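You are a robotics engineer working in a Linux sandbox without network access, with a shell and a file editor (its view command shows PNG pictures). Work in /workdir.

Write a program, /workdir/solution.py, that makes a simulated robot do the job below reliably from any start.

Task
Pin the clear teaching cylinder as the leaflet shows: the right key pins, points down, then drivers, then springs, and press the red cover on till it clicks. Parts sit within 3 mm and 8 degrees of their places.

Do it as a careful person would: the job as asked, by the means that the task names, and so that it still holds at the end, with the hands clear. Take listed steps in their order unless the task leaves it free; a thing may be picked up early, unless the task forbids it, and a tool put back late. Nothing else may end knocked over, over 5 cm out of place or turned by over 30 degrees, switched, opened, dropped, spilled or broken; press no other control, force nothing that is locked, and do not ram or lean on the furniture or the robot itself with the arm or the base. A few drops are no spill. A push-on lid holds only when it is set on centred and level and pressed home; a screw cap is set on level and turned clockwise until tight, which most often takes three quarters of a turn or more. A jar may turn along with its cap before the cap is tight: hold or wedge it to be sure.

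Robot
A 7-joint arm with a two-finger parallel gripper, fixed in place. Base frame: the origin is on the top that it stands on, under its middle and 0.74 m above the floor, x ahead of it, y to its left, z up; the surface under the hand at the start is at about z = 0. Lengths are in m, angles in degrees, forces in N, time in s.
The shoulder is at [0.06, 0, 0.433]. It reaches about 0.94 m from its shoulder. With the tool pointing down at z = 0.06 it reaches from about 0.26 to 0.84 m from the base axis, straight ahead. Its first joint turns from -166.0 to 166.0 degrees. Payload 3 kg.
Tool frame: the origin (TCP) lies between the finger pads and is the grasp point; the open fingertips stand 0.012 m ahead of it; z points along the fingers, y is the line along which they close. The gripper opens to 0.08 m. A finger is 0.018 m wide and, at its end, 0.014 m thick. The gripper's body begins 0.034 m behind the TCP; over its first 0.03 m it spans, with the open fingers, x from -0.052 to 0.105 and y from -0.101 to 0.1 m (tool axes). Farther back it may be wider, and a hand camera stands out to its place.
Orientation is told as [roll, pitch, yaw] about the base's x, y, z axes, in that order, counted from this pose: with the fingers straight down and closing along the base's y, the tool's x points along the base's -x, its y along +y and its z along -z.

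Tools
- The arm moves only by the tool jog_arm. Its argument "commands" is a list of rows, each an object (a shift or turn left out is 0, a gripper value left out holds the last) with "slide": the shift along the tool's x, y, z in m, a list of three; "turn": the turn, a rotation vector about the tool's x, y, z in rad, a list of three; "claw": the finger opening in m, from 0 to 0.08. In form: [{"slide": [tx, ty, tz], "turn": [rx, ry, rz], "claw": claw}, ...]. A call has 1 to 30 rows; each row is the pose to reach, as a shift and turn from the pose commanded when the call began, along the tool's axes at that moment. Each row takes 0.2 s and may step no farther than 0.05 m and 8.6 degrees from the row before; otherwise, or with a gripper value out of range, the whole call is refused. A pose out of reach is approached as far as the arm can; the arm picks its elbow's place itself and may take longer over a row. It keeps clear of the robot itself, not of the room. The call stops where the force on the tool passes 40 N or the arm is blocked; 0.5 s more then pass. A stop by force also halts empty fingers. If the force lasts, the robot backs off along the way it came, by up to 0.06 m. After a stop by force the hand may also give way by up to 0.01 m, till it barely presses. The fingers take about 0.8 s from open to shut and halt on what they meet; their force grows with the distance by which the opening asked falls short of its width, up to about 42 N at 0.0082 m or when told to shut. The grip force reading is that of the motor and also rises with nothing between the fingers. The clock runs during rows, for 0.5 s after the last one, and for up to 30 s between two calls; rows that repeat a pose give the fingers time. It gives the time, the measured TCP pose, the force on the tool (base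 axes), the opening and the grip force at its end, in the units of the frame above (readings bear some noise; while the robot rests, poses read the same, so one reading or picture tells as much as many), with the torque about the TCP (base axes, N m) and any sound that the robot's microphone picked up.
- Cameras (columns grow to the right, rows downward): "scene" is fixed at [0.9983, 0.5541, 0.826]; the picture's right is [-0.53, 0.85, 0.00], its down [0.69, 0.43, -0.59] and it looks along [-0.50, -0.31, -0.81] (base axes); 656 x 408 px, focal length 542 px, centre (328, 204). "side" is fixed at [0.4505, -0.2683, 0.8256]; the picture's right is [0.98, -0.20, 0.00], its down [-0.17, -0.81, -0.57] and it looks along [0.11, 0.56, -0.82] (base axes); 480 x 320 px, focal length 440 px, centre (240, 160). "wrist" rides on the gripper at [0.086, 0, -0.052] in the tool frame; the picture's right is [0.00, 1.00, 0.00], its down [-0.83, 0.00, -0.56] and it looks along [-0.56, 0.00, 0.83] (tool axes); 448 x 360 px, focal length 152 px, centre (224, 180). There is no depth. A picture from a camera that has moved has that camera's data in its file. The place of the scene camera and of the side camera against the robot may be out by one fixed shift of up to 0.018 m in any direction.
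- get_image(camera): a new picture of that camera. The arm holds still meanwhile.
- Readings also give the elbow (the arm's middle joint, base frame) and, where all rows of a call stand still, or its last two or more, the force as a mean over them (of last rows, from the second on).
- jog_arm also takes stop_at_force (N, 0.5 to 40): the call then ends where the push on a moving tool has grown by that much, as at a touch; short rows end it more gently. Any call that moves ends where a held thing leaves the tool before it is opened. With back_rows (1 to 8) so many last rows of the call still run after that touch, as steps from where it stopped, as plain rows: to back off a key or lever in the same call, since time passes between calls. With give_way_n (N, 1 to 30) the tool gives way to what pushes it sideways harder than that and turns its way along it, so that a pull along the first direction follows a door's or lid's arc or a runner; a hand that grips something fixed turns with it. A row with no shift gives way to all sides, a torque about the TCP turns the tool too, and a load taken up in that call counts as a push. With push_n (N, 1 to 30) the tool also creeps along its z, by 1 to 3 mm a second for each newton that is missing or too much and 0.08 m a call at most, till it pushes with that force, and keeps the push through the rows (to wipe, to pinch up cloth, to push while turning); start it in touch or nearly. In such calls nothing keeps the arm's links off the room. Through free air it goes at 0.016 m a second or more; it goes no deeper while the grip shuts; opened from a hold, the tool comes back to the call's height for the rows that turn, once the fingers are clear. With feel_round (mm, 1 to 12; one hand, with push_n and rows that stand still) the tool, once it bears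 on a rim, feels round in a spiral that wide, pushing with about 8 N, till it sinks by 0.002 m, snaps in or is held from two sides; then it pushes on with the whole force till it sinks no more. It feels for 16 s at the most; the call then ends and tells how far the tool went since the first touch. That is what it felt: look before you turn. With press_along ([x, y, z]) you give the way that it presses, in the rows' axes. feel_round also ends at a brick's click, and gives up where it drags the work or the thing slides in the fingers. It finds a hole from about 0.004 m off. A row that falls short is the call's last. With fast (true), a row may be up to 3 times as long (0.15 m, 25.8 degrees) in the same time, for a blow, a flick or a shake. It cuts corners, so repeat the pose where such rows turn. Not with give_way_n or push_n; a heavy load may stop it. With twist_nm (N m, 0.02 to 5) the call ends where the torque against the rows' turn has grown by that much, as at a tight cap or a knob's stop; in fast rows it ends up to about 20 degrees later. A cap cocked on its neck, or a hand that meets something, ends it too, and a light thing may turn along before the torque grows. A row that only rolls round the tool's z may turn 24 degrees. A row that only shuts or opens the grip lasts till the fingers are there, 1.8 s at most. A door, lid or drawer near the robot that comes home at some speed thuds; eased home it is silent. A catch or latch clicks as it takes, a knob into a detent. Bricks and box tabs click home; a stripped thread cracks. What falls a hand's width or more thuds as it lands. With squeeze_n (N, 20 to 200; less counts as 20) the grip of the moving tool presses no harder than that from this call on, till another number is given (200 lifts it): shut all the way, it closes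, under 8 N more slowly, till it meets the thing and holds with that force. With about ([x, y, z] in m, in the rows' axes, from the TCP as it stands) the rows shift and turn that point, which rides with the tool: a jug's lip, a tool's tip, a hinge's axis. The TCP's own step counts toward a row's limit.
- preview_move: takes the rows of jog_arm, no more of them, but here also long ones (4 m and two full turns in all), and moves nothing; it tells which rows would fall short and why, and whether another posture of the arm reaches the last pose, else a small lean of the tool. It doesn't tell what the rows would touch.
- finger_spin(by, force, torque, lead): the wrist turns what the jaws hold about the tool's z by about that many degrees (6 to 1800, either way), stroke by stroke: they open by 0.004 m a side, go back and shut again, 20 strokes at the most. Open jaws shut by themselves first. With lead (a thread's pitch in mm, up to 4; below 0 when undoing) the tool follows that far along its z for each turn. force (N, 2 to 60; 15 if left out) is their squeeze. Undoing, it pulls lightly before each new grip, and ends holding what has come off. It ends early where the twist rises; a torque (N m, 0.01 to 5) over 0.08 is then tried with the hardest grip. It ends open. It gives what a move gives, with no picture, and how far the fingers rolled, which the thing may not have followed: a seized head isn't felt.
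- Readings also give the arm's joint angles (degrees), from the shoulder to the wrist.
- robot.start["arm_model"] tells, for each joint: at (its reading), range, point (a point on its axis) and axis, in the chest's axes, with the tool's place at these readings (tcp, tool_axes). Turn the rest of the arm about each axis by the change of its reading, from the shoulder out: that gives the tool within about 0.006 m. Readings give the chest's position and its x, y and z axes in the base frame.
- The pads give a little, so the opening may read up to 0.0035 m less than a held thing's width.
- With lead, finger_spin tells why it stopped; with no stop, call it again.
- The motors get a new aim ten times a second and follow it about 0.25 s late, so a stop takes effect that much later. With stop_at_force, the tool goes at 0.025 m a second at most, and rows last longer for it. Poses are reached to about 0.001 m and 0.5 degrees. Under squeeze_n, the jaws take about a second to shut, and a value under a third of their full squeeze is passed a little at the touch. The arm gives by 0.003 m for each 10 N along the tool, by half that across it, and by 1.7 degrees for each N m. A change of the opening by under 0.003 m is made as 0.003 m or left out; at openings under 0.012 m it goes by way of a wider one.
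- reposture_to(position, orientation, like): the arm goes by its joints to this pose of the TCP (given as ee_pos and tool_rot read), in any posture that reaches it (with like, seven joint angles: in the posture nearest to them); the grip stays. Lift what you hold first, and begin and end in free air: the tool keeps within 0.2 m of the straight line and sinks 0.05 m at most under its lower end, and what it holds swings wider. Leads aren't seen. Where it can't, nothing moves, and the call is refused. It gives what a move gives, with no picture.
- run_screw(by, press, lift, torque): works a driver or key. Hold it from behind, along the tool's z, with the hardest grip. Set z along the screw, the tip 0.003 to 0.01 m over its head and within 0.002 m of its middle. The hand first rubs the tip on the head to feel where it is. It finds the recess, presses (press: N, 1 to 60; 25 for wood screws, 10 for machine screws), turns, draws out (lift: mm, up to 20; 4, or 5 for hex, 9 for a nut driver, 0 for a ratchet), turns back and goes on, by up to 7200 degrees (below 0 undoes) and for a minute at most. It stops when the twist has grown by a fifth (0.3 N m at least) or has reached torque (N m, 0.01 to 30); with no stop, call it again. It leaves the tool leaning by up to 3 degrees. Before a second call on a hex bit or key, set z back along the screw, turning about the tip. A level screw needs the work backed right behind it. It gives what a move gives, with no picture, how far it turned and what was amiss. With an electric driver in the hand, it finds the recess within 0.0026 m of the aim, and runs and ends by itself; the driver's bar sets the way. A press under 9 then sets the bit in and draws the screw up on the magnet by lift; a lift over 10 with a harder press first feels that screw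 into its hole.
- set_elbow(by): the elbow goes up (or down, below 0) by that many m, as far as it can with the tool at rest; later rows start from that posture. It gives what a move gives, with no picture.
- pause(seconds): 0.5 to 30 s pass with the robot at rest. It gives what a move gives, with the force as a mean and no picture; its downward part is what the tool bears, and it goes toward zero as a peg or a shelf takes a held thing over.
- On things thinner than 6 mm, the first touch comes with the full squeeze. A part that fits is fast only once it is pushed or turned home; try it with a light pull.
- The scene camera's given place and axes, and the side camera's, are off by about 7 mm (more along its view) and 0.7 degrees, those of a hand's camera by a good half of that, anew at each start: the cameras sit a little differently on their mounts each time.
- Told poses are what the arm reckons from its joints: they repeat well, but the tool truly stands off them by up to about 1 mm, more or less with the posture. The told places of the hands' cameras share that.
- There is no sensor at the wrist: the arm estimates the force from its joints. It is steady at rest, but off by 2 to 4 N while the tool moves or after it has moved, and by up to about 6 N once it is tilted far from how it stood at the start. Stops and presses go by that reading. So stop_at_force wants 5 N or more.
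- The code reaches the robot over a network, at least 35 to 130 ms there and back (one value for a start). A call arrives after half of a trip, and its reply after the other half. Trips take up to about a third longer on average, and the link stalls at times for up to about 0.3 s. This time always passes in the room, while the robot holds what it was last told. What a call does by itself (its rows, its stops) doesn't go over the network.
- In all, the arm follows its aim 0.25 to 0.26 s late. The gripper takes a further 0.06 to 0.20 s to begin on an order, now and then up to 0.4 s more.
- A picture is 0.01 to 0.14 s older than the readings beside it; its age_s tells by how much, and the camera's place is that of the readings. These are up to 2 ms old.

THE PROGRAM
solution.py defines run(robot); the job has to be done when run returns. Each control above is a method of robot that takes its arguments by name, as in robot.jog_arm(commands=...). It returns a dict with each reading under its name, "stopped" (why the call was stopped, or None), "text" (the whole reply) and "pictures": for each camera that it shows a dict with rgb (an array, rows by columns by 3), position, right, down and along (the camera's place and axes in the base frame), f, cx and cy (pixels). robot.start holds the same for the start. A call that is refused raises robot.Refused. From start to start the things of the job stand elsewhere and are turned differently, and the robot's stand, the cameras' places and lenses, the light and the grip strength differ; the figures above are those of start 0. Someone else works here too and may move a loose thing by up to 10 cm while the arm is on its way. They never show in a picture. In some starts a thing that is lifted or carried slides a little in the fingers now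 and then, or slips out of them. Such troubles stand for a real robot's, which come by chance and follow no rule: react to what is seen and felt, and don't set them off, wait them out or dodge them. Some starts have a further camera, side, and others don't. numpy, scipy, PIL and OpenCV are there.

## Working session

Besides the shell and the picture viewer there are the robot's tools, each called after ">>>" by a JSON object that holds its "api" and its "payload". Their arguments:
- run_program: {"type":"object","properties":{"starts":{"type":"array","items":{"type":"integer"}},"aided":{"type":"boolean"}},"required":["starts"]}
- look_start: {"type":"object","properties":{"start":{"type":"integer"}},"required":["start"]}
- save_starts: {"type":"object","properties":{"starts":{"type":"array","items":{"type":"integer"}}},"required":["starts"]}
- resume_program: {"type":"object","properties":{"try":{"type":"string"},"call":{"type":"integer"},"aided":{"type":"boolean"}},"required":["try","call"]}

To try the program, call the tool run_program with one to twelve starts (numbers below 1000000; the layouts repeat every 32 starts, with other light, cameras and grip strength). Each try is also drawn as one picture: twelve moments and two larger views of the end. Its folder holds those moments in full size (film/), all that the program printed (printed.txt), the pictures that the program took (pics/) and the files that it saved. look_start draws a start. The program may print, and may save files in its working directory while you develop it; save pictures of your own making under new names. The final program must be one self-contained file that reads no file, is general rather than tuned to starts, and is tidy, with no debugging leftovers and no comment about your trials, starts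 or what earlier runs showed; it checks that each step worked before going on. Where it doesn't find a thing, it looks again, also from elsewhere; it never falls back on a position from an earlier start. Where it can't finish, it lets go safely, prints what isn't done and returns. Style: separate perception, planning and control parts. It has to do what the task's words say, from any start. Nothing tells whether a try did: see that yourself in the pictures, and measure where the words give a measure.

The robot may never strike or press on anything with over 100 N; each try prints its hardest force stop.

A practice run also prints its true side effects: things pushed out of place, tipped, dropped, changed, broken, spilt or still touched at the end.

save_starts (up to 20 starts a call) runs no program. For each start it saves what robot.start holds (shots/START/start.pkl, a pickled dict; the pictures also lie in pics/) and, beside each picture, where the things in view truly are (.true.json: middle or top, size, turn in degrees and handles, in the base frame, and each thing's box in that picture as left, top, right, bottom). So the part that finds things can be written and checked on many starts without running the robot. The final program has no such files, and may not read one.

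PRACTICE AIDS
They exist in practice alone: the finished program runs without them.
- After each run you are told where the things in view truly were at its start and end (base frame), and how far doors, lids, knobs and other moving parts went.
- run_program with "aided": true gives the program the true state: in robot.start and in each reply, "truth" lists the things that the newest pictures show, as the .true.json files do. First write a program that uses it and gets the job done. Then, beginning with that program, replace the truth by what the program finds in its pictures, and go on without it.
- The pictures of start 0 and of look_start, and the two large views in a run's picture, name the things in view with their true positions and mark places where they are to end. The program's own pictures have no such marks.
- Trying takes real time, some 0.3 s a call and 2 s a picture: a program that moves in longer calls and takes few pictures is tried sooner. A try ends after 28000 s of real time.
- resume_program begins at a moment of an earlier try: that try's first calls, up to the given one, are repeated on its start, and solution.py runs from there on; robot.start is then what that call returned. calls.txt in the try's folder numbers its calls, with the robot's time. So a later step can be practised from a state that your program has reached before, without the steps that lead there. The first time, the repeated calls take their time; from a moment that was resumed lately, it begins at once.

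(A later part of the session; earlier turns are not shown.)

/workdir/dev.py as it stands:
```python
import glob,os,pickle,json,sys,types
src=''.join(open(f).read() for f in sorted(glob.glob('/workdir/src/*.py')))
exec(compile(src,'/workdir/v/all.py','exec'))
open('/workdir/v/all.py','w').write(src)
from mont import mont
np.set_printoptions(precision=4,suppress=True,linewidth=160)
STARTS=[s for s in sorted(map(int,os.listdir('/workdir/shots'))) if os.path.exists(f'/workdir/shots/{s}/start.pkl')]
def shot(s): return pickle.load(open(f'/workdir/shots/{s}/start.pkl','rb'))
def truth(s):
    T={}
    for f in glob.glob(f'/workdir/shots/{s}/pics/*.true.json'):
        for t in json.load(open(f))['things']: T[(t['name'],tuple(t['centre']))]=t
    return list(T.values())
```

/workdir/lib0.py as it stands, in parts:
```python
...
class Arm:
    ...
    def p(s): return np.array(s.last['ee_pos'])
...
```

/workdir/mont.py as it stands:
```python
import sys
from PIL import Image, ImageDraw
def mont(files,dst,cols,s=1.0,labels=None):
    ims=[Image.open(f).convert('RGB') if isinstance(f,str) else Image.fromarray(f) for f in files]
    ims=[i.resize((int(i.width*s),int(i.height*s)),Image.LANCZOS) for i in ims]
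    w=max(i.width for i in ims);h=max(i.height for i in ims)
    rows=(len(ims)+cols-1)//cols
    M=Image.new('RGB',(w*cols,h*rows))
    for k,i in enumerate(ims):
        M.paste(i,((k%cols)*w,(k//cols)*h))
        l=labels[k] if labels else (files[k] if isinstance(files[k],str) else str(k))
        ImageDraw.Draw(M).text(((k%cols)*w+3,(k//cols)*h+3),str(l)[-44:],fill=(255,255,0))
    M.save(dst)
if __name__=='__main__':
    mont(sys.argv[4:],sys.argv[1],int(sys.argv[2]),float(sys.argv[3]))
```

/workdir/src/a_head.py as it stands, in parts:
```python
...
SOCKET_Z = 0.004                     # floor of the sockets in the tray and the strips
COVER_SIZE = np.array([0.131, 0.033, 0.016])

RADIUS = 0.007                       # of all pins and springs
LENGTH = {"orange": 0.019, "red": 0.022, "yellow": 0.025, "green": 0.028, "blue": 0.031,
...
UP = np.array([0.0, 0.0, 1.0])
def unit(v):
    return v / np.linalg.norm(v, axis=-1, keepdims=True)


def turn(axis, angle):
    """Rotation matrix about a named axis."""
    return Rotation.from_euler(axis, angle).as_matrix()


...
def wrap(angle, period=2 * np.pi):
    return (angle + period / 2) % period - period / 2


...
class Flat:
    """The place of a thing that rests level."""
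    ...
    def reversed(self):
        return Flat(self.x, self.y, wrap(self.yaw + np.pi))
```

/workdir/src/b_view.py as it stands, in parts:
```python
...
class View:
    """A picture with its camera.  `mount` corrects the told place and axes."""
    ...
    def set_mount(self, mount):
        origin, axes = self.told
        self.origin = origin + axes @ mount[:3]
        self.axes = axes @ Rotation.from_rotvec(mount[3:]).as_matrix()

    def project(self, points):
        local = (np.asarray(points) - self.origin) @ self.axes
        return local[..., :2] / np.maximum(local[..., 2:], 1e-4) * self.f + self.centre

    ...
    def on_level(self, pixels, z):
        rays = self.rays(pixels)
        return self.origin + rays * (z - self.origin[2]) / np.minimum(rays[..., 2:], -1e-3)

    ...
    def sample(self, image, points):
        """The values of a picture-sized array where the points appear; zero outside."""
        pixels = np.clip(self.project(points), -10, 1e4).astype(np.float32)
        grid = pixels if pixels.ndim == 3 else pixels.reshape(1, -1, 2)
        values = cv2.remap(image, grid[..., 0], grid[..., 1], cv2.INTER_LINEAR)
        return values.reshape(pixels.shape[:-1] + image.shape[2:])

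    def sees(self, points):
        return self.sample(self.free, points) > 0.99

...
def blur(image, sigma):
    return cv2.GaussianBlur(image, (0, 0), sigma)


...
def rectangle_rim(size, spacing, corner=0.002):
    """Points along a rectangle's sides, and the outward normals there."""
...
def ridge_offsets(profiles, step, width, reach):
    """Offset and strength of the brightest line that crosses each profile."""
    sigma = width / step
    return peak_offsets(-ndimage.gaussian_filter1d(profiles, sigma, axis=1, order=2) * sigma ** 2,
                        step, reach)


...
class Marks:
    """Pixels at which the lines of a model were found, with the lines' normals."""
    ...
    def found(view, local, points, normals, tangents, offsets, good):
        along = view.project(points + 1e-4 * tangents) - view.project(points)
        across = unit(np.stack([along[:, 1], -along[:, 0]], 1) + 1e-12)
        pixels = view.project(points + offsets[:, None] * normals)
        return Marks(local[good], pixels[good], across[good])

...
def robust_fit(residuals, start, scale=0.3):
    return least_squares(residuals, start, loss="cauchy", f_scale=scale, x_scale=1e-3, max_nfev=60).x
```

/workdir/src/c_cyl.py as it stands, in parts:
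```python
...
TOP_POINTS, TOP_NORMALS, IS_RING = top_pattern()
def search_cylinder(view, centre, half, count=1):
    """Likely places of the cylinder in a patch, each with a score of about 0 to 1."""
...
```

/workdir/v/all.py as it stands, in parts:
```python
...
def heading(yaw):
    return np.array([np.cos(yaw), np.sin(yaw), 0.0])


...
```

```bash
cd /workdir; python3 - <<'E'
s=open('src/a_head.py').read()
s=s.replace('''COVER_SIZE = np.array([0.131, 0.033, 0.016])
''','''COVER_SIZE = np.array([0.131, 0.033, 0.016])
LEAFLET_SIZE, LEAFLET_LEAN = np.array([0.420, 0.297]), np.radians(30)
''')
open('src/a_head.py','w').write(s)
E
cat >> src/c_cyl.py <<'E'
def mark_top(view, points, normals, reach):
    """Find the outline and the rings near the given points of the cylinder's top."""
    step = 0.00025
    across = np.arange(-reach - 0.003, reach + 0.003 + step / 2, step)
    lines = points[:, None] + across[None, :, None] * normals[:, None]
    profiles = np.where(IS_RING[:, None], view.sample(view.brass, lines), view.sample(view.white, lines))
    offsets, strength = ridge_offsets(profiles, step, 0.0008, reach)
    seen = view.sees(lines).all(1)
    good = seen & (strength > np.where(IS_RING, 3.0, 6.0))
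    return Marks.found(view, TOP_POINTS, points, normals, np.cross(normals, UP), offsets, good), seen


def fit_cylinder(view, guess, reach=0.012, free_height=False):
    """The cylinder's place near a guess, with the marks that show it; None if it isn't there."""
    lines = [np.clip((image - blur(image, 2.5)) / full, -1, 1)
             for image, full in ((view.white, 20.0), (view.brass, 10.0))]
    steps = np.arange(-reach, reach + 1e-6, 0.001)
    lifts = np.arange(-0.012, 0.0121, 0.002) if free_height else [0.0]
    shifts = np.array(list(itertools.product(steps, steps, [0.0])))
    best = -np.inf, None
    for lift, swing in itertools.product(lifts, np.radians([-4, -2, 0, 2, 4])):
        points = replace(guess, yaw=guess.yaw + swing).at(TOP_POINTS[::3] + lift * UP) + shifts[:, None]
        ring = IS_RING[::3]
        score = view.sample(lines[0], points[:, ~ring]).sum(1) + view.sample(lines[1], points[:, ring]).sum(1)
        if score.max() > best[0]:
            dx, dy, _ = shifts[score.argmax()]
            best = score.max(), np.array([guess.x + dx, guess.y + dy, guess.yaw + swing, lift])

    def misses(x):
        lift_penalty = 0.0 if free_height else x[3] / 0.002
        return np.r_[marks.misses(view, Flat(*x[:3]).at(marks.local + x[3] * UP)), lift_penalty]

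    x = best[1]
    for search in (0.002, 0.001):
        place = Flat(*x[:3])
        marks, seen = mark_top(view, place.at(TOP_POINTS + x[3] * UP), TOP_NORMALS @ place.axes.T, search)
        if len(marks.local) < 50:
            return None
        x = robust_fit(misses, x)
    if (np.abs(misses(x)) < 0.5).sum() < max(45, 0.45 * seen.sum()):
        return None
    return Flat(*x[:3]), marks


def calibrate_mount(views, all_marks, guess):
    """The hand camera's true seat on its mount, and the cylinder's place, from several views."""
    def misses(x):
        terms = [x[3:6] / 0.01, x[6:] / 0.02]
        for view, marks in zip(views, all_marks):
            view.set_mount(x[3:])
            terms.append(marks.misses(view, Flat(*x[:3]).at(marks.local)))
        return np.concatenate(terms)

    start = np.r_[guess.x, guess.y, guess.yaw, np.zeros(6)]
    x = robust_fit(misses, robust_fit(misses, start, scale=10.0))
    return x[3:], Flat(*x[:3]), float(np.median(np.abs(misses(x))))


E
cat > src/d_fix.py <<'E'
# ---- The leaflet, the tray, the strips and the cover --------------------------

def on_leaflet(flat_points):
    """From (across, up from the middle) on the sheet to the leaflet's frame."""
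    rise = flat_points[:, 1] + LEAFLET_SIZE[1] / 2
    return np.stack([flat_points[:, 0], rise * np.sin(LEAFLET_LEAN), rise * np.cos(LEAFLET_LEAN)], 1)


def find_leaflet(views, centre):
    """The place of the leaflet's lower edge: a pale sheet that faces the work."""
    rim, normals = rectangle_rim(LEAFLET_SIZE, 0.02, 0.02)
    papers = [cv2.morphologyEx(v.rgb[..., :2].mean(2), cv2.MORPH_CLOSE, np.ones((3, 3))) for v in views]

    def scores(places, band):
        cos, sin = np.cos(places[:, 2:]), np.sin(places[:, 2:])
        ends = []
        for local in (on_leaflet(rim - band * normals), on_leaflet(rim + band * normals)):
            ends.append(np.stack([places[:, :1] + cos * local[:, 0] - sin * local[:, 1],
                                  places[:, 1:2] + sin * local[:, 0] + cos * local[:, 1],
                                  local[:, 2] + 0 * cos], -1))
        total = 0.0
        for view, paper in zip(views, papers):
            inside, outside = (view.sample(paper, end) for end in ends)
            contrast = np.clip((inside - outside) / (inside + 1) / 0.2, -1, 1)
            total = total + (contrast * view.sees(ends[0]) * view.sees(ends[1])).mean(1)
        return total

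    def grid(*axes):
        return np.array(list(itertools.product(*axes)))

    steps = np.arange(-0.42, 0.421, 0.02)
    places = grid(steps, steps, np.radians(np.arange(0, 360, 6.0)))
    away = np.sum(places[:, :2] * np.c_[-np.sin(places[:, 2]), np.cos(places[:, 2])], 1)
    places = places[(away > 0.07) & (np.hypot(places[:, 0], places[:, 1]) < 0.42)] + [*centre[:2], 0]
    for band, keep in ((0.02, 12), (0.01, 4), (0.005, 1)):
        score = np.concatenate([scores(chunk, band) for chunk in np.array_split(places, len(places) // 5000 + 1)])
        best = places[np.argsort(-score)[:keep]]
        near = np.linspace(-band, band, 7)
        places = (best[:, None] + grid(near, near, near * 4)).reshape(-1, 3)
    return Flat(*best[0])


E
cat > src/m_plan.py <<'E'
# =============================================================================
# Planning
# =============================================================================

FINGERS_DOWN = np.diag([-1.0, 1.0, -1.0])
FINGER_REACH, FINGER_HALF_WIDTH, FINGER_THICKNESS = 0.012, 0.009, 0.014
CAMERA_PLACE = np.array([0.086, 0.0, -0.052])


@dataclass
class Pose:
    """A pose of the tool.  Pitch above zero raises the camera's side; yaw is not wrapped."""
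    p: np.ndarray
    yaw: float
    pitch: float = 0.0
    roll: float = 0.0

    @property
    def axes(self):
        return turn("xyz", [self.roll, self.pitch, self.yaw]) @ FINGERS_DOWN

    def at(self, local):
        return np.asarray(local) @ self.axes.T + self.p

    def local(self, points):
        return (np.asarray(points) - self.p) @ self.axes

    def moved(self, shift):
        return replace(self, p=self.p + shift)

    def at_height(self, z):
        return replace(self, p=np.array([self.p[0], self.p[1], z]))

    def placing(self, local, point):
        """The pose with these axes that has a point of the tool at a given place."""
        return replace(self, p=point - self.axes @ local)

    def towards(self, other, step, angle_step):
        """Evenly spaced poses from here (left out) to another pose."""
        start, end = (np.r_[q.p, q.yaw, q.pitch, q.roll] for q in (self, other))
        way = end - start
        count = int(max(np.linalg.norm(way[:3]) / step, np.linalg.norm(way[3:]) / angle_step)) + 1
        return [Pose(x[:3], *x[3:]) for x in start + way * np.arange(1, count + 1)[:, None] / count]


class Kinematics:
    """The arm's joints, from the model that the robot gives."""

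    def __init__(self, start):
        model, chest = start["arm_model"], np.array(start["chest axes"]).T
        origin = np.array(start["chest position"])
        self.zero, self.limits = np.radians(model["at"]), np.radians(model["range"])
        self.points = np.array(model["point"]) @ chest.T + origin
        self.axes = unit(np.array(model["axis"]) @ chest.T)
        self.tcp, self.tool = chest @ model["tcp"] + origin, chest @ np.array(model["tool_axes"]).T

    def bearing(self, point):
        """The direction of a point, seen from the first joint."""
        return np.arctan2(point[1] - self.points[0, 1], point[0] - self.points[0, 0])

    def unwound(self, pose):
        """The same pose, with its yaw counted so that the last joint lies within its range."""
        middle = self.bearing(pose.p) - self.limits[6].mean()
        return replace(pose, yaw=middle + wrap(pose.yaw - middle))

    def forward(self, joints):
        turns = Rotation.from_rotvec(self.axes * (joints - self.zero)[:, None]).as_matrix()
        rotation, shift, points, axes = np.eye(3), np.zeros(3), [], []
        for point, axis, step in zip(self.points, self.axes, turns):
            points.append(rotation @ point + shift)
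            axes.append(rotation @ axis)
            shift, rotation = shift + rotation @ (point - step @ point), rotation @ step
        return rotation @ self.tcp + shift, rotation @ self.tool, np.array(points), np.array(axes)

    def solve(self, pose):
        """Joint angles for a pose, elbow up and clear of the limits; None if there are none."""
        bearing, goal = self.bearing(pose.p), pose.axes
        joints = np.array([bearing, 0.7, 0.0, 2.0, 0.0, 0.5, bearing - pose.yaw])
        low, high = self.limits[:, 0] + 0.05, self.limits[:, 1] - 0.05
        low[3], low[6], high[6] = np.radians(36), low[6] + 0.1, high[6] - 0.1
        for _ in range(40):
            joints = np.clip(joints, low, high)
            tcp, tool, points, axes = self.forward(joints)
            error = np.r_[pose.p - tcp, 0.3 * Rotation.from_matrix(goal @ tool.T).as_rotvec()]
            if np.linalg.norm(error) < 3e-4:
                return joints
            jacobian = np.r_[np.cross(axes, tcp - points).T, 0.3 * axes.T] * [1, 1, 0.4, 1, 1, 1, 1]
            step = jacobian.T @ np.linalg.solve(jacobian @ jacobian.T + 1e-4 * np.eye(6), error)
            joints = joints + step * [1, 1, 0.4, 1, 1, 1, 1] * min(1.0, 0.4 / np.abs(step).max())
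        return None

    def links(self, joints):
        """Balls (centres, radii) that hold the wrist and the forearm."""
        _, _, points, _ = self.forward(joints)
        forearm = points[4] + np.linspace(0, 1, 6)[:, None] * (points[3] - points[4])
        return forearm, np.array([0.095, 0.085, 0.075, 0.07, 0.07, 0.08])


def box_surface(low, high, spacing):
    """Points on the faces of a box."""
    counts = np.ceil((np.array(high) - low) / spacing).astype(int) + 1
    cells = np.indices(counts).reshape(3, -1).T
    cells = cells[((cells == 0) | (cells == counts - 1)).any(1)]
    return low + cells / (counts - 1) * (np.array(high) - low)


HAND_BODY = np.concatenate([box_surface(*box) for box in (
    ((-0.020, -0.102, -0.050), (0.020, 0.102, -0.034), 0.010),  # palm
    ((-0.032, -0.104, -0.125), (0.032, 0.104, -0.050), 0.018),
    ((-0.053, -0.017, -0.083), (-0.025, 0.017, -0.045), 0.010),  # block on its back
    ((0.070, -0.015, -0.084), (0.106, 0.015, -0.047), 0.010),   # camera
    ((0.030, -0.010, -0.095), (0.070, 0.010, -0.065), 0.015),
    ((-0.075, -0.075, -0.150), (0.050, 0.050, -0.105), 0.025),  # wrist
    ((-0.050, -0.050, -0.270), (0.050, 0.050, -0.150), 0.025))])
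FINGER = np.concatenate([
    box_surface((-FINGER_HALF_WIDTH, 0, -0.009), (FINGER_HALF_WIDTH, FINGER_THICKNESS, FINGER_REACH), 0.004),
    box_surface((-0.010, 0.010, -0.019), (0.010, 0.021, -0.009), 0.006),
    box_surface((-0.011, 0.012, -0.034), (0.011, 0.027, -0.019), 0.008)])


def finger_points(gap):
    finger = FINGER + [0, gap / 2, 0]
    return np.r_[finger, finger * [1, -1, 1]]


class Obstacles:
    """Boxes that the arm has to keep off."""

    def __init__(self):
        self.centres, self.axes, self.halves = np.zeros((0, 3)), np.zeros((0, 3, 3)), np.zeros((0, 3))

    def add(self, centre, axes, size):
        self.centres, self.axes = np.r_[self.centres, [centre]], np.r_[self.axes, [axes]]
        self.halves = np.r_[self.halves, [np.array(size) / 2]]

    def add_block(self, place, size, height, x=0.0):
        self.add(place.at([x, 0, height / 2]), place.axes, [size[0], size[1], height])

    def distances(self, points, boxes=slice(None)):
        """For each point, how far off the nearest box is (below zero inside one)."""
        local = np.abs((points - self.centres[boxes, None]) @ self.axes[boxes]) - self.halves[boxes, None]
        distance = np.linalg.norm(np.maximum(local, 0), axis=2) + np.minimum(local.max(2), 0)
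        return distance.min(0, initial=1.0)

    def clearance(self, points, enough=0.04):
        """The least distance of the points from the boxes, if it is under `enough`."""
        middle = points.mean(0)
        local = np.abs(((middle - self.centres)[:, None] @ self.axes)[:, 0]) - self.halves
        near = np.linalg.norm(np.maximum(local, 0), axis=1) < np.linalg.norm(points - middle, axis=1).max() + enough
        return min(self.distances(points, near).min(), enough)


E
cat > src/p_arm.py <<'E'
# =============================================================================
# Control
# =============================================================================

class Arm:
    """Moves the tool by absolute poses and takes pictures."""

    def __init__(self, robot):
        self.robot, self.reading = robot, robot.start
        self.kinematics = Kinematics(robot.start)
        self.mount = np.zeros(6)
        self.aim = self.kinematics.unwound(self.read_pose(0.0))

    def read_pose(self, yaw_near):
        roll, pitch, yaw = np.radians(self.reading["tool_rot"])
        return Pose(np.array(self.reading["ee_pos"]), yaw_near + wrap(yaw - yaw_near), pitch, roll)

    @property
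    def pose(self):
        return self.read_pose(self.aim.yaw)

    @property
    def gap(self):
        return self.reading["finger_gap"]

    def follow(self, poses, claw=None, **options):
        """Go through poses, one in each row.  False if the arm was stopped."""
        for first in range(0, len(poses), 30):
            batch, axes = poses[first:first + 30], self.aim.axes
            rows = [{"slide": self.aim.local(pose.p).tolist(),
                     "turn": Rotation.from_matrix(axes.T @ pose.axes).as_rotvec().tolist(),
                     **({} if claw is None else {"claw": claw})} for pose in batch]
            self.reading = self.robot.jog_arm(commands=rows, **options)
            self.aim = batch[-1]
            if self.reading["stopped"]:
                self.aim = min([self.aim] + batch, key=lambda q: np.linalg.norm(q.p - self.reading["ee_pos"]))
                self.aim = self.pose
                return False
        return True

    def move(self, *goals, step=0.04, rest=1, **options):
        poses = [self.aim]
        for goal in goals:
            poses += poses[-1].towards(goal, step, np.radians(8))
        return self.follow(poses[1:] + [poses[-1]] * rest, **options)

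    def grip(self, claw, **options):
        self.follow([self.aim], claw, **options)

    def look(self, camera="wrist"):
        picture = self.robot.get_image(camera=camera)["pictures"][camera]
        return hand_view(picture, self.mount, self.gap) if camera == "wrist" else View(picture)


E
cat >> src/b_view.py <<'E'
def hand_view(picture, mount, gap):
    """A view from the hand camera, with the palm and the fingers masked."""
    sine, cosine = 0.5625, 0.8268
    bare = View(dict(picture, position=CAMERA_PLACE, right=(0, 1, 0), down=(-cosine, 0, -sine),
                     along=(-sine, 0, cosine)), mount)
    hidden = np.zeros(bare.free.shape, np.uint8)
    hidden[int(bare.project([0.022, 0.0, -0.032])[1]):] = 1
    for side in (-1, 1):
        for part in (FINGER[:, 2] > -0.0091, FINGER[:, 2] < -0.0089):
            corners = bare.project((FINGER[part] + [0, gap / 2, 0]) * [1, side, 1])
            cv2.fillConvexPoly(hidden, cv2.convexHull(np.round(corners).astype(np.int32)), 1)
    margin = 5 if mount.any() else 15
    return View(picture, mount, cv2.dilate(hidden, np.ones((margin, margin), np.uint8)) > 0)


E
python3 - <<'E'
from dev import *
import time
ims=[];rel={}
for s in STARTS:
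    d=shot(s);v=View(d['pictures']['scene']);t=time.time()
    c=search_cylinder(v,v.on_level(v.centre,0.05),0.4)[0][1]
    if s==8:c=c.reversed()
    t=time.time();l=find_leaflet([v],[c.x,c.y]);t=time.time()-t
    print(s,c.local([l.x,l.y,0])[:2],round(np.degrees(wrap(l.yaw-c.yaw))),'%.1f'%t,'base',c.local([0.06,0,0])[:2])
    im=d['pictures']['scene']['rgb'].copy()
    q=v.project(l.at(on_leaflet(np.array([[-1,-1],[1,-1],[1,1],[-1,1]])*LEAFLET_SIZE/2)))
    cv2.polylines(im,[q.round().astype(np.int32)],True,(255,0,0),1);ims.append(im)
    for t in truth(s): rel.setdefault(t['name'][-7:],[]).append(c.local(t['centre'])[:2])
mont(ims,'v/a.png',5,.55)
for k,r in rel.items(): print(k,np.min(r,0),np.max(r,0))
E
```

```text
0 [0.016  0.1653] 8 0.5 base [-0.5384  0.0199]
1 [-0.0567  0.1867] -11 0.4 base [-0.5045  0.2321]
2 [-0.0667  0.22  ] -6 0.5 base [-0.516   0.0933]
3 [-0.0904  0.2232] 12 0.5 base [-0.5117  0.035 ]
4 [0.0829 0.1589] -11 0.5 base [-0.5219  0.1338]
5 [-0.1233  0.1747] -6 0.4 base [-0.5652  0.012 ]
7 [-0.074   0.1873] -13 0.4 base [-0.4832  0.0621]
8 [0.1124 0.1788] 3 0.4 base [-0.5287  0.1023]
9 [-0.1067  0.1367] -7 0.4 base [-0.5086  0.1136]
10 [-0.0388  0.1997] 8 0.4 base [-0.4933  0.0614]
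11 [0.0167 0.2167] 3 0.4 base [-0.4714  0.1186]
12 [0.0772 0.1711] -10 0.4 base [-0.4739  0.0032]
13 [0.01   0.1867] -8 0.4 base [-0.5112  0.0765]
14 [-0.133   0.2145] -15 0.4 base [-0.4613  0.0678]
15 [0.1067 0.17  ] -2 0.4 base [-0.4734  0.2234]
16 [-0.0267  0.1787] 19 0.4 base [-0.5194  0.1065]
17 [0.0345 0.2186] -6 0.4 base [0.5484 0.1269]
18 [-0.0125  0.1742] -2 0.4 base [-0.478   0.1195]
19 [0.1136 0.1607] -4 0.4 base [-0.461   0.0901]
20 [-0.0395  0.2048] 3 0.4 base [0.4615 0.1296]
21 [0.1679 0.0277] -102 0.4 base [-0.5661  0.0367]
38 [0.0467 0.22  ] -6 0.4 base [-0.4645  0.1289]
key pin [-0.1965 -0.2381] [ 0.1161 -0.0782]
ver pin [-0.2789 -0.1788] [-0.0772  0.1285]
 spring [-0.035  -0.2459] [0.2745 0.139 ]
g cover [ 0.2087 -0.1828] [0.3162 0.0739]
```

View /workdir/v/a.png

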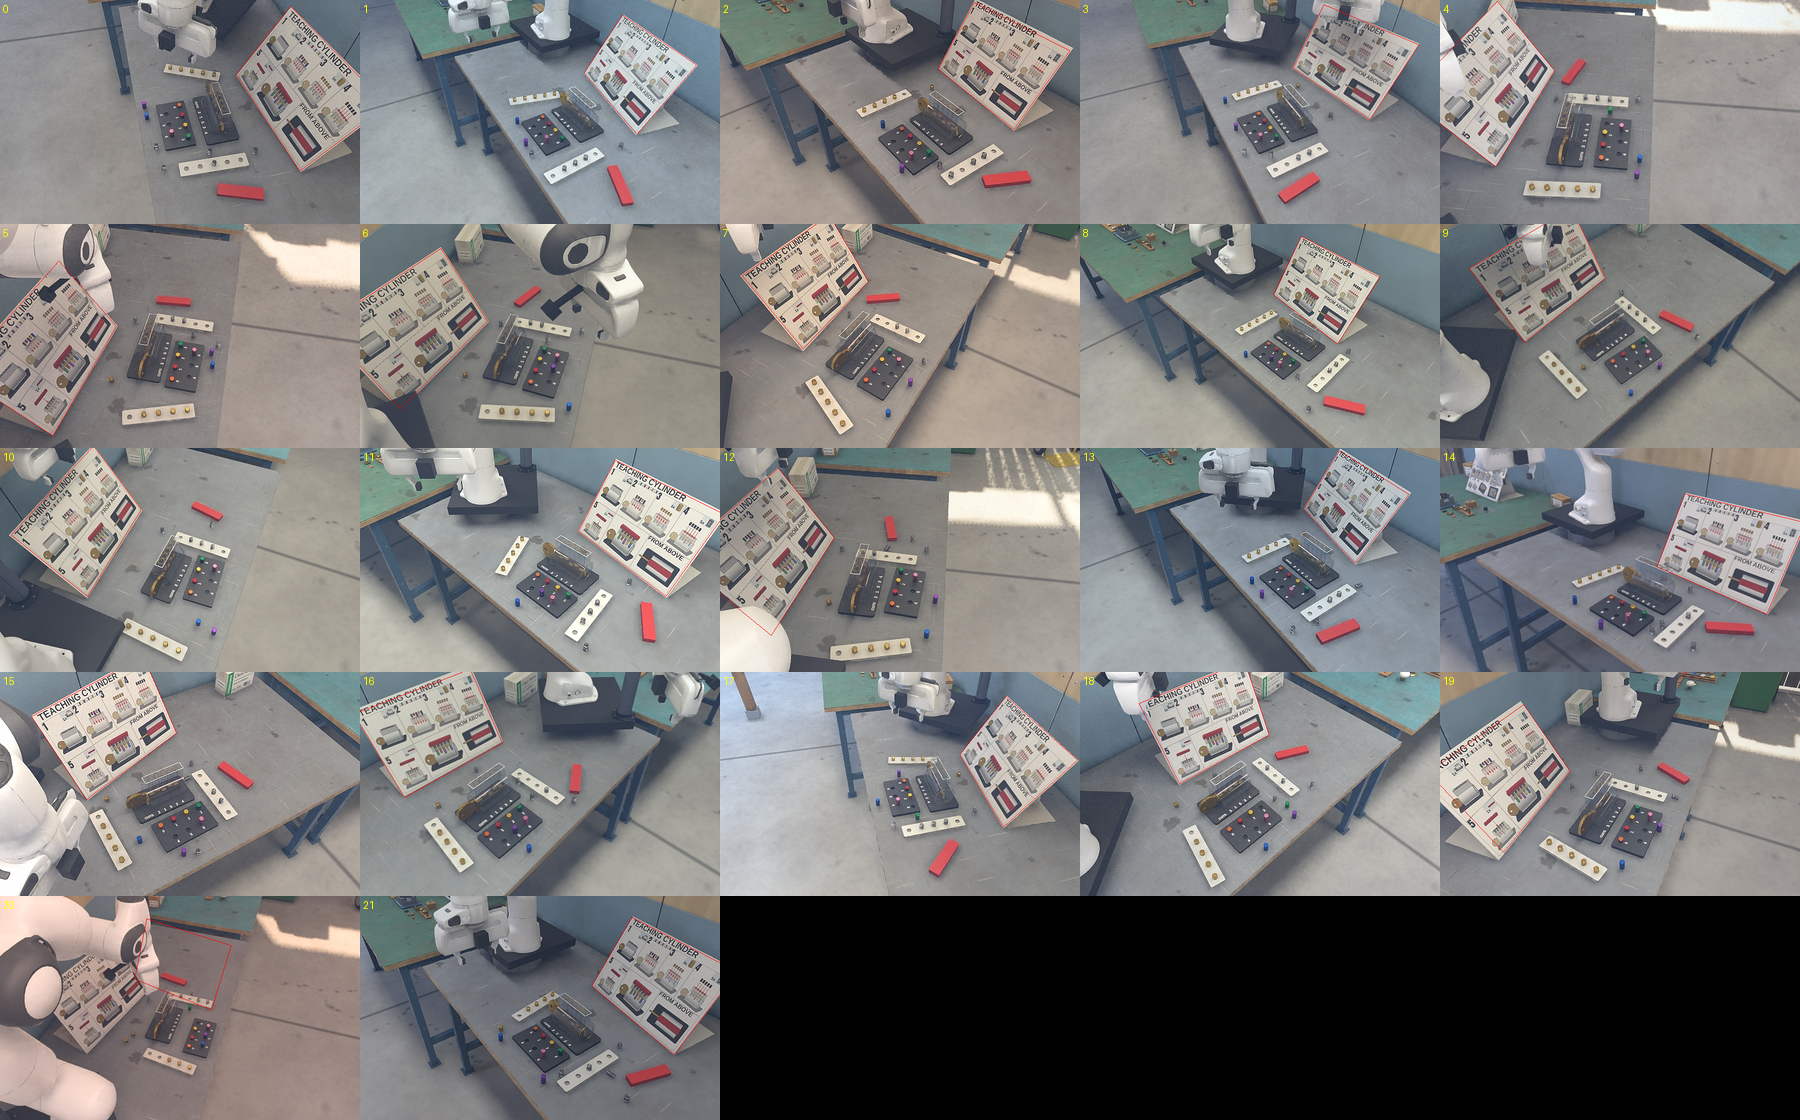

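```bash
cd /workdir; cat > devlog.py <<'E'


# ---- dev only ----
import pickle
LOG=[]
class Spy:
    def __init__(s,r):
        s._r=r; s.start=r.start; s.Refused=r.Refused; s.last=r.start; s.truth=r.start.get('truth'); s.tag=''
    def __getattr__(s,n):
        f=getattr(s._r,n)
        def call(**kw):
            r=f(**kw)
            if r.get('truth') is not None: s.truth=r['truth']
            if n=='get_image':
                p=dict(r['pictures'][kw['camera']]); p.update(cam=kw['camera'],truth=r.get('truth'),tag=s.tag,**{k:s.last.get(k) for k in('ee_pos','tool_rot','finger_gap','time','joint angles')})
                LOG.append(p)
            elif 'ee_pos' in r: s.last=r
            return r
        return call
def save_log(extra=None):
    for p in LOG:
        if not isinstance(p['rgb'],bytes): p['rgb']=cv2.imencode('.png',p['rgb'])[1].tobytes()
    pickle.dump((LOG,extra),open('log.pkl','wb'))
E
cat >> dev.py <<'E'
def load(run):
    d=glob.glob(f'/workdir/runs/{run:03d}_*')[0] if isinstance(run,int) else run
    L,extra=pickle.load(open(d+'/log.pkl','rb'))
    for p in L: p['rgb']=cv2.imdecode(np.frombuffer(p['rgb'],np.uint8),1)
    return L,extra
E
cat > body.py <<'E'
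def run(robot):
    robot=Spy(robot);arm=Arm(robot);K=arm.kinematics
    v=View(robot.start['pictures']['scene'])
    c=search_cylinder(v,v.on_level(v.centre,0.05),0.4)[0][1]
    def go(p,tag,**kw):
        p=K.unwound(p);ok=arm.move(p,**kw);robot.tag=tag
        print(tag,ok,(arm.pose.p-p.p).round(4)*1000,np.degrees(Rotation.from_matrix(p.axes.T@arm.pose.axes).as_rotvec()).round(1),arm.reading['joint angles'], None if K.solve(p) is None else np.degrees(K.solve(p)).round())
        return arm.look()
    arm.move(arm.aim.at_height(max(.31,arm.aim.p[2])),rest=0)
    b=K.bearing(c.at([0,0,0]))
    v=go(Pose(c.at([0,0,.30]),b),'over')
    c=search_cylinder(v,[c.x,c.y],0.12)[0][1]
    for d in(-90,0,90,180):
        go(Pose(c.at([0,0,.19]),b+np.radians(d)),'cal')
    for u,w in((-.2,-.1),(-.15,.04),(0,-.16),(.2,-.13),(.17,.04)):
        t=c.at([u,w,0]);y=K.bearing(t)
        go(Pose(t+.03*heading(y)+.21*UP,y),'survey')
    arm.look('scene')
    save_log(c)
E
cat > build.sh <<'E'
#!/bin/bash
cd /workdir; cat src/*.py > v/clean.py
if [ "$1" = clean ]; then cp v/clean.py solution.py; else cat v/clean.py devlog.py ${1:-body.py} > solution.py; fi
python3 -m py_compile solution.py
E
chmod +x build.sh; sed -i 's/save_log(c)/save_log((c.x,c.y,c.yaw))/' body.py; ./build.sh
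```

```text
(no output)
```

>>> {"api": "run_program", "payload": {"starts": [1,10,13,14], "aided": true}}

```text
start 1: the program ran to its end; ended at 35 s after 22 calls; force stops 0; side effects: none; picture: runs/007_start1/film.png
truly, at the start (base frame, m): green key pin middle [0.616, -0.323, 0.018], turned 0.0 degrees; brass driver pin middle [0.338, -0.368, 0.015], turned -16.0 degrees; pin spring middle [0.613, -0.441, 0.012], turned 24.0 degrees; red key pin middle [0.528, -0.323, 0.015], turned 0.0 degrees; brass driver pin middle [0.349, -0.327, 0.015], turned -16.0 degrees; pin spring middle [0.723, -0.386, 0.016], turned 1.0 degrees; purple key pin middle [0.567, -0.438, 0.017], turned -107.0 degrees; brass driver pin middle [0.361, -0.287, 0.015], turned -16.0 degrees; pin spring middle [0.722, -0.344, 0.016], turned 1.0 degrees; yellow key pin middle [0.572, -0.323, 0.017], turned 0.0 degrees; brass driver pin middle [0.372, -0.246, 0.015], turned -16.0 degrees; pin spring middle [0.721, -0.302, 0.016], turned 1.0 degrees; blue key pin middle [0.454, -0.414, 0.016], turned 135.0 degrees; brass driver pin middle [0.383, -0.206, 0.015], turned -16.0 degrees; pin spring middle [0.734, -0.161, 0.012], turned -85.0 degrees; red spring cover middle [0.847, -0.27, 0.008], turned 158.0 degrees
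truly, at the end (base frame, m): green key pin middle [0.616, -0.323, 0.018], turned 0.0 degrees; brass driver pin middle [0.338, -0.368, 0.015], turned -16.0 degrees; pin spring middle [0.613, -0.441, 0.012], turned 24.0 degrees; red key pin middle [0.528, -0.323, 0.015], turned 0.0 degrees; brass driver pin middle [0.349, -0.327, 0.015], turned -16.0 degrees; pin spring middle [0.723, -0.386, 0.016], turned 1.0 degrees; purple key pin middle [0.567, -0.438, 0.017], turned -107.0 degrees; brass driver pin middle [0.361, -0.287, 0.015], turned -16.0 degrees; pin spring middle [0.722, -0.344, 0.016], turned 1.0 degrees; yellow key pin middle [0.572, -0.323, 0.017], turned 0.0 degrees; brass driver pin middle [0.372, -0.246, 0.015], turned -16.0 degrees; pin spring middle [0.721, -0.302, 0.016], turned 1.0 degrees; blue key pin middle [0.454, -0.414, 0.016], turned 135.0 degrees; brass driver pin middle [0.383, -0.206, 0.015], turned -16.0 degrees; pin spring middle [0.734, -0.161, 0.012], turned -85.0 degrees; red spring cover middle [0.847, -0.27, 0.008], turned 158.0 degrees
over True [ 0.1 -0.  -0.5] [-0.1 -0.1  0.1] [-39.2, 11.5, 14.6, 125.1, -4.1, 43.7, 2.9] [-25.  11.  -0. 125.   0.  44.  -0.]
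cal True [-0.2 -0.7  0.2] [-0.1 -0.   0. ] [-25.4, 23.1, 1.9, 127.6, -1.5, 29.2, 92.3] [-23.  23.  -0. 128.   0.  29.  91.]
cal True [-0.1 -0.6  0.1] [ 0.1 -0.2  0.1] [-42.7, 24.4, 18.3, 127.3, -15.1, 30.1, 12.0] [-23.  23.  -0. 128.   0.  29.   1.]
cal True [ 0.1 -0.7  0. ] [-0.1 -0.1  0.2] [-59.8, 28.6, 34.8, 126.0, -29.5, 33.5, -68.2] [-23.  23.  -0. 128.   0.  29. -89.]
cal True [ 0.2 -0.7  0.5] [ 0.1  0.2 -0.2] [-75.3, 36.6, 50.5, 124.5, -46.0, 39.6, -148.1] [ -23.   23.   -0.  128.    0.   29. -179.]
survey True [-0.  -0.   0.5] [-0.1 -0.1  0. ] [-67.4, 11.5, 19.8, 143.6, -8.7, 25.8, 6.2] [-46.  11.  -0. 144.   0.  26.  -0.]
survey True [ 0.1 -0.2 -0.2] [0.  0.  0.2] [-56.5, 6.4, 28.4, 151.6, -7.8, 22.9, 5.8] [-27.   6.  -0. 152.   0.  23.  -0.]
survey True [-0.7 -0.8  0.4] [ 0.2 -0.1 -0.1] [-53.6, 36.8, 18.3, 101.8, -16.2, 43.8, 9.9] [-37.  35.  -0. 102.   0.  43.  -0.]
survey True [-8.3 -1.4  0. ] [-0.3 -0.1  0.4] [-31.9, 77.2, 18.9, 27.1, -18.6, 77.0, 3.4] None
survey True [-6.9 -2.8  0.1] [ 0.1 -0.1  0.7] [-35.4, 49.0, 26.4, 83.3, -24.7, 53.5, 13.3] [-15.  46.  -0.  82.   0.  52.  -0.]

start 10: the program ran to its end; ended at 33 s after 22 calls; force stops 0; side effects: none; picture: runs/007_start10/film.png
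truly, at the start (base frame, m): green key pin middle [0.572, 0.249, 0.018], turned 41.0 degrees; brass driver pin middle [0.369, 0.057, 0.015], turned 48.0 degrees; pin spring middle [0.765, 0.284, 0.012], turned 122.0 degrees; red key pin middle [0.505, 0.192, 0.015], turned 41.0 degrees; brass driver pin middle [0.338, 0.085, 0.015], turned 48.0 degrees; pin spring middle [0.577, 0.345, 0.016], turned 46.0 degrees; purple key pin middle [0.629, 0.156, 0.017], turned 178.0 degrees; brass driver pin middle [0.307, 0.113, 0.015], turned 48.0 degrees; pin spring middle [0.547, 0.375, 0.016], turned 46.0 degrees; yellow key pin middle [0.539, 0.221, 0.017], turned 41.0 degrees; brass driver pin middle [0.276, 0.141, 0.015], turned 48.0 degrees; pin spring middle [0.517, 0.404, 0.016], turned 46.0 degrees; blue key pin middle [0.538, 0.055, 0.016], turned 83.0 degrees; brass driver pin middle [0.375, 0.139, 0.011], turned 96.0 degrees; pin spring middle [0.48, 0.487, 0.007], turned -167.0 degrees; red spring cover middle [0.694, 0.354, 0.008], turned 151.0 degrees
truly, at the end (base frame, m): green key pin middle [0.572, 0.249, 0.018], turned 41.0 degrees; brass driver pin middle [0.369, 0.057, 0.015], turned 48.0 degrees; pin spring middle [0.765, 0.284, 0.012], turned 122.0 degrees; red key pin middle [0.505, 0.192, 0.015], turned 41.0 degrees; brass driver pin middle [0.338, 0.085, 0.015], turned 48.0 degrees; pin spring middle [0.577, 0.345, 0.016], turned 46.0 degrees; purple key pin middle [0.629, 0.156, 0.017], turned 178.0 degrees; brass driver pin middle [0.307, 0.113, 0.015], turned 48.0 degrees; pin spring middle [0.547, 0.375, 0.016], turned 46.0 degrees; yellow key pin middle [0.539, 0.221, 0.017], turned 41.0 degrees; brass driver pin middle [0.276,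 0.141, 0.015], turned 48.0 degrees; pin spring middle [0.517, 0.404, 0.016], turned 46.0 degrees; blue key pin middle [0.538, 0.055, 0.016], turned 83.0 degrees; brass driver pin middle [0.375, 0.139, 0.011], turned 96.0 degrees; pin spring middle [0.48, 0.487, 0.007], turned -167.0 degrees; red spring cover middle [0.694, 0.354, 0.008], turned 151.0 degrees
over True [ 0.5 -1.1  0.1] [-0.2 -0.   0. ] [48.8, 2.6, -12.1, 136.9, 1.1, 40.6, -0.9] [ 37.   3.   0. 137.   0.  41.  -0.]
cal True [-0.2 -0.8 -0.2] [-0.1 -0.   0. ] [57.2, 16.3, -18.8, 141.0, 12.9, 24.0, 80.4] [ 37.  15.   0. 141.   0.  24.  90.]
cal True [-0.2 -0.3 -0.1] [ 0.1 -0.  -0.1] [39.4, 15.3, -2.6, 141.2, 1.6, 23.5, -1.5] [ 37.  15.   0. 141.   0.  24.  -0.]
cal True [-0.1 -0.3 -0.4] [0.1 0.2 0. ] [24.3, 15.7, 11.2, 141.1, -8.1, 23.6, -84.4] [ 37.  15.   0. 141.   0.  24. -90.]
cal True [-0.4 -0.1  0. ] [ 0.   0.1 -0.1] [5.7, 17.7, 28.2, 140.6, -19.9, 25.0, -166.1] [  37.   15.    0.  141.    0.   24. -180.]
survey True [-0.4 -0.1 -0.2] [ 0.  -0.1  0.1] [6.0, -3.2, 7.3, 164.2, 1.4, 18.9, -0.9] [ 13.  -3.   0. 164.   0.  19.  -0.]
survey True [-0.3 -0.3 -0.2] [0.2 0.1 0.2] [20.1, -3.4, 20.0, 164.1, 2.9, 19.2, -1.8] [ 39.  -3.   0. 164.   0.  19.  -0.]
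survey True [-0.1 -1.  -0.4] [ 0.  -0.1  0. ] [14.0, 22.1, 5.1, 125.3, -3.5, 32.6, 2.3] [ 19.  22.   0. 125.   0.  33.  -0.]
survey True [-0.2 -0.5 -1. ] [0.1 0.1 0. ] [23.4, 48.6, 7.2, 78.7, -7.0, 53.2, 3.6] [29. 48. -0. 79.  0. 53. -0.]
survey True [-0.3 -0.2 -0.6] [ 0.1 -0.1 -0.1] [32.1, 38.4, 11.8, 97.7, -10.5, 44.9, 6.2] [43. 38. -0. 98.  0. 45. -0.]

start 13: the program ran to its end; ended at 35 s after 22 calls; force stops 0; side effects: none; picture: runs/007_start13/film.png
truly, at the start (base frame, m): green key pin middle [0.225, 0.58, 0.018], turned 86.0 degrees; brass driver pin middle [0.265, 0.322, 0.015], turned 105.0 degrees; pin spring middle [0.299, 0.706, 0.012], turned 38.0 degrees; red key pin middle [0.219, 0.493, 0.015], turned 86.0 degrees; brass driver pin middle [0.224, 0.311, 0.015], turned 105.0 degrees; pin spring middle [0.243, 0.757, 0.012], turned -112.0 degrees; purple key pin middle [0.341, 0.484, 0.017], turned 85.0 degrees; brass driver pin middle [0.184, 0.3, 0.015], turned 105.0 degrees; pin spring middle [0.158, 0.7, 0.007], turned 162.0 degrees; yellow key pin middle [0.222, 0.536, 0.017], turned 86.0 degrees; brass driver pin middle [0.143, 0.289, 0.015], turned 105.0 degrees; pin spring middle [0.122, 0.655, 0.016], turned 88.0 degrees; blue key pin middle [0.324, 0.363, 0.016], turned 66.0 degrees; brass driver pin middle [0.028, 0.434, 0.011], turned 51.0 degrees; pin spring middle [0.001, 0.67, 0.012], turned 154.0 degrees; red spring cover middle [0.153, 0.811, 0.008], turned 105.0 degrees
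truly, at the end (base frame, m): green key pin middle [0.225, 0.58, 0.018], turned 86.0 degrees; brass driver pin middle [0.265, 0.322, 0.015], turned 105.0 degrees; pin spring middle [0.299, 0.706, 0.012], turned 38.0 degrees; red key pin middle [0.219, 0.493, 0.015], turned 86.0 degrees; brass driver pin middle [0.224, 0.311, 0.015], turned 105.0 degrees; pin spring middle [0.243, 0.757, 0.012], turned -112.0 degrees; purple key pin middle [0.341, 0.484, 0.017], turned 85.0 degrees; brass driver pin middle [0.184, 0.3, 0.015], turned 105.0 degrees; pin spring middle [0.158, 0.7, 0.007], turned 162.0 degrees; yellow key pin middle [0.222, 0.536, 0.017], turned 86.0 degrees; brass driver pin middle [0.143, 0.289, 0.015], turned 105.0 degrees; pin spring middle [0.122, 0.655, 0.016], turned 88.0 degrees; blue key pin middle [0.324, 0.363, 0.016], turned 66.0 degrees; brass driver pin middle [0.028, 0.434, 0.011], turned 51.0 degrees; pin spring middle [0.001, 0.67, 0.012], turned 154.0 degrees; red spring cover middle [0.153, 0.811, 0.008], turned 105.0 degrees
over True [-0.6  0.1 -0.4] [-0.2  0.  -0. ] [104.6, 6.0, -23.1, 132.9, 3.8, 41.6, -2.8] [ 82.   5.   0. 133.   0.  42.  -0.]
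cal True [-0.1  0.   0. ] [ 0.1  0.2 -0.1] [116.7, 23.6, -30.8, 132.2, 24.9, 29.6, 74.5] [ 84.  20.   0. 133.   0.  27.  92.]
cal True [-0.6  0.3  0.1] [ 0.1 -0.1 -0. ] [98.7, 20.5, -13.8, 133.1, 10.3, 27.2, -5.0] [ 84.  20.   0. 133.   0.  27.   2.]
cal True [-0.5  0.2 -0.2] [ 0.1 -0.  -0. ] [82.5, 19.9, 1.2, 133.3, -1.0, 26.7, -87.0] [ 84.  20.   0. 133.   0.  27. -88.]
cal True [-0.7 -0.1 -0.3] [ 0.   0.2 -0. ] [63.8, 21.1, 18.6, 133.0, -14.5, 27.4, -167.4] [  84.   20.    0.  133.    0.   27. -178.]
survey True [ 0.1 -0.5 -0.3] [-0.1 -0.1  0.1] [69.2, 0.4, -5.5, 159.3, 0.5, 20.2, -0.4] [ 64.   0.   0. 159.  -0.  20.  -0.]
survey True [-1.   0.1 -0.2] [0.2 0.1 0.1] [79.4, 2.3, 7.9, 156.6, -1.5, 21.3, 1.4] [ 87.   2.   0. 157.  -0.  21.  -0.]
survey True [-0.2 -0.1 -0.2] [-0.1  0.2 -0.2] [69.4, 26.0, -2.2, 118.4, 1.7, 35.8, -1.3] [ 67.  26.   0. 119.   0.  36.  -0.]
survey True [-0.7  0.1 -0.4] [ 0.   0.1 -0. ] [74.3, 56.8, 1.8, 63.1, -1.7, 60.2, 0.8] [75. 57.  0. 63.  0. 60. -0.]
survey True [-0.7  0.1  0.3] [ 0.  -0.2  0.2] [85.2, 44.8, 4.3, 85.0, -4.0, 50.1, 2.4] [89. 45.  0. 85.  0. 50. -0.]

start 14: the program ran to its end; ended at 33 s after 22 calls; force stops 0; side effects: none; picture: runs/007_start14/film.png
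truly, at the start (base frame, m): green key pin middle [0.566, 0.269, 0.018], turned 47.0 degrees; brass driver pin middle [0.424, 0.046, 0.015], turned 44.0 degrees; pin spring middle [0.725, 0.237, 0.012], turned -34.0 degrees; red key pin middle [0.507, 0.204, 0.015], turned 47.0 degrees; brass driver pin middle [0.395, 0.077, 0.015], turned 44.0 degrees; pin spring middle [0.685, 0.305, 0.012], turned -168.0 degrees; purple key pin middle [0.607, 0.126, 0.017], turned 116.0 degrees; brass driver pin middle [0.366, 0.107, 0.015], turned 44.0 degrees; pin spring middle [0.598, 0.343, 0.016], turned 45.0 degrees; yellow key pin middle [0.537, 0.237, 0.017], turned 47.0 degrees; brass driver pin middle [0.337, 0.137, 0.015], turned 44.0 degrees; pin spring middle [0.568, 0.373, 0.016], turned 45.0 degrees; blue key pin middle [0.549, 0.082, 0.016], turned 50.0 degrees; brass driver pin middle [0.242, 0.241, 0.011], turned -15.0 degrees; pin spring middle [0.507, 0.441, 0.007], turned -149.0 degrees; red spring cover middle [0.707, 0.368, 0.008], turned 123.0 degrees
truly, at the end (base frame, m): green key pin middle [0.566, 0.269, 0.018], turned 47.0 degrees; brass driver pin middle [0.424, 0.046, 0.015], turned 44.0 degrees; pin spring middle [0.725, 0.237, 0.012], turned -34.0 degrees; red key pin middle [0.507, 0.204, 0.015], turned 47.0 degrees; brass driver pin middle [0.395, 0.077, 0.015], turned 44.0 degrees; pin spring middle [0.685, 0.305, 0.012], turned -168.0 degrees; purple key pin middle [0.607, 0.126, 0.017], turned 116.0 degrees; brass driver pin middle [0.366, 0.107, 0.015], turned 44.0 degrees; pin spring middle [0.598, 0.343, 0.016], turned 45.0 degrees; yellow key pin middle [0.537, 0.237, 0.017], turned 47.0 degrees; brass driver pin middle [0.337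, 0.137, 0.015], turned 44.0 degrees; pin spring middle [0.568, 0.373, 0.016], turned 45.0 degrees; blue key pin middle [0.549, 0.082, 0.016], turned 50.0 degrees; brass driver pin middle [0.242, 0.241, 0.011], turned -15.0 degrees; pin spring middle [0.507, 0.441, 0.007], turned -149.0 degrees; red spring cover middle [0.707, 0.368, 0.008], turned 123.0 degrees
over True [-0.7  0.4  0.5] [-0.   0.3  0. ] [20.5, -2.1, 17.2, 142.6, 1.0, 39.8, -0.6] [ 38.  -2.   0. 143.   0.  39.   0.]
cal True [-0.3 -0.2  0.4] [ 0.   0.  -0.1] [27.9, 15.4, 7.9, 141.2, -5.3, 23.7, 92.7] [ 37.  15.   0. 141.   0.  24.  89.]
cal True [-0.1 -0.2  0.3] [0.1 0.  0. ] [11.9, 16.7, 22.5, 140.8, -15.6, 24.5, 10.1] [ 37.  15.   0. 141.   0.  24.  -1.]
cal True [-0.1  0.2  0. ] [ 0.1  0.2 -0.2] [-4.8, 20.1, 37.7, 139.9, -28.4, 26.6, -70.9] [ 37.  15.   0. 141.   0.  24. -91.]
cal True [ 0.1 -0.   0.3] [ 0.   0.1 -0.1] [-22.7, 28.2, 54.2, 138.1, -45.2, 32.7, -149.5] [  37.   15.    0.  141.    0.   24. -181.]
survey True [-0.2 -0.1  0. ] [0.2 0.1 0. ] [-24.3, -5.1, 40.5, 165.0, 9.3, 19.2, -6.3] [ 14.  -4.   0. 165.   0.  19.   0.]
survey True [-0.8  0.2  0.8] [ 0.3 -0.1  0.1] [-8.2, -5.0, 51.4, 163.9, 11.0, 19.4, -7.3] [ 40.  -3.   0. 164.   0.  19.   0.]
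survey True [ 0.1 -0.6 -0.2] [0.2 0.1 0.2] [-14.5, 25.6, 32.6, 125.3, -24.2, 35.2, 16.8] [ 19.  21.   0. 126.   0.  32.   0.]
survey True [-0.5  0.  -0.3] [ 0.1 -0.1  0.2] [6.1, 52.5, 30.3, 78.7, -28.8, 56.4, 14.6] [28. 48. -0. 80.  0. 53.  0.]
survey True [-0.1  0.4  0. ] [-0.   0.2  0.2] [11.8, 45.0, 35.7, 95.5, -32.4, 50.4, 18.9] [42. 38. -0. 97.  0. 45.  0.]
```

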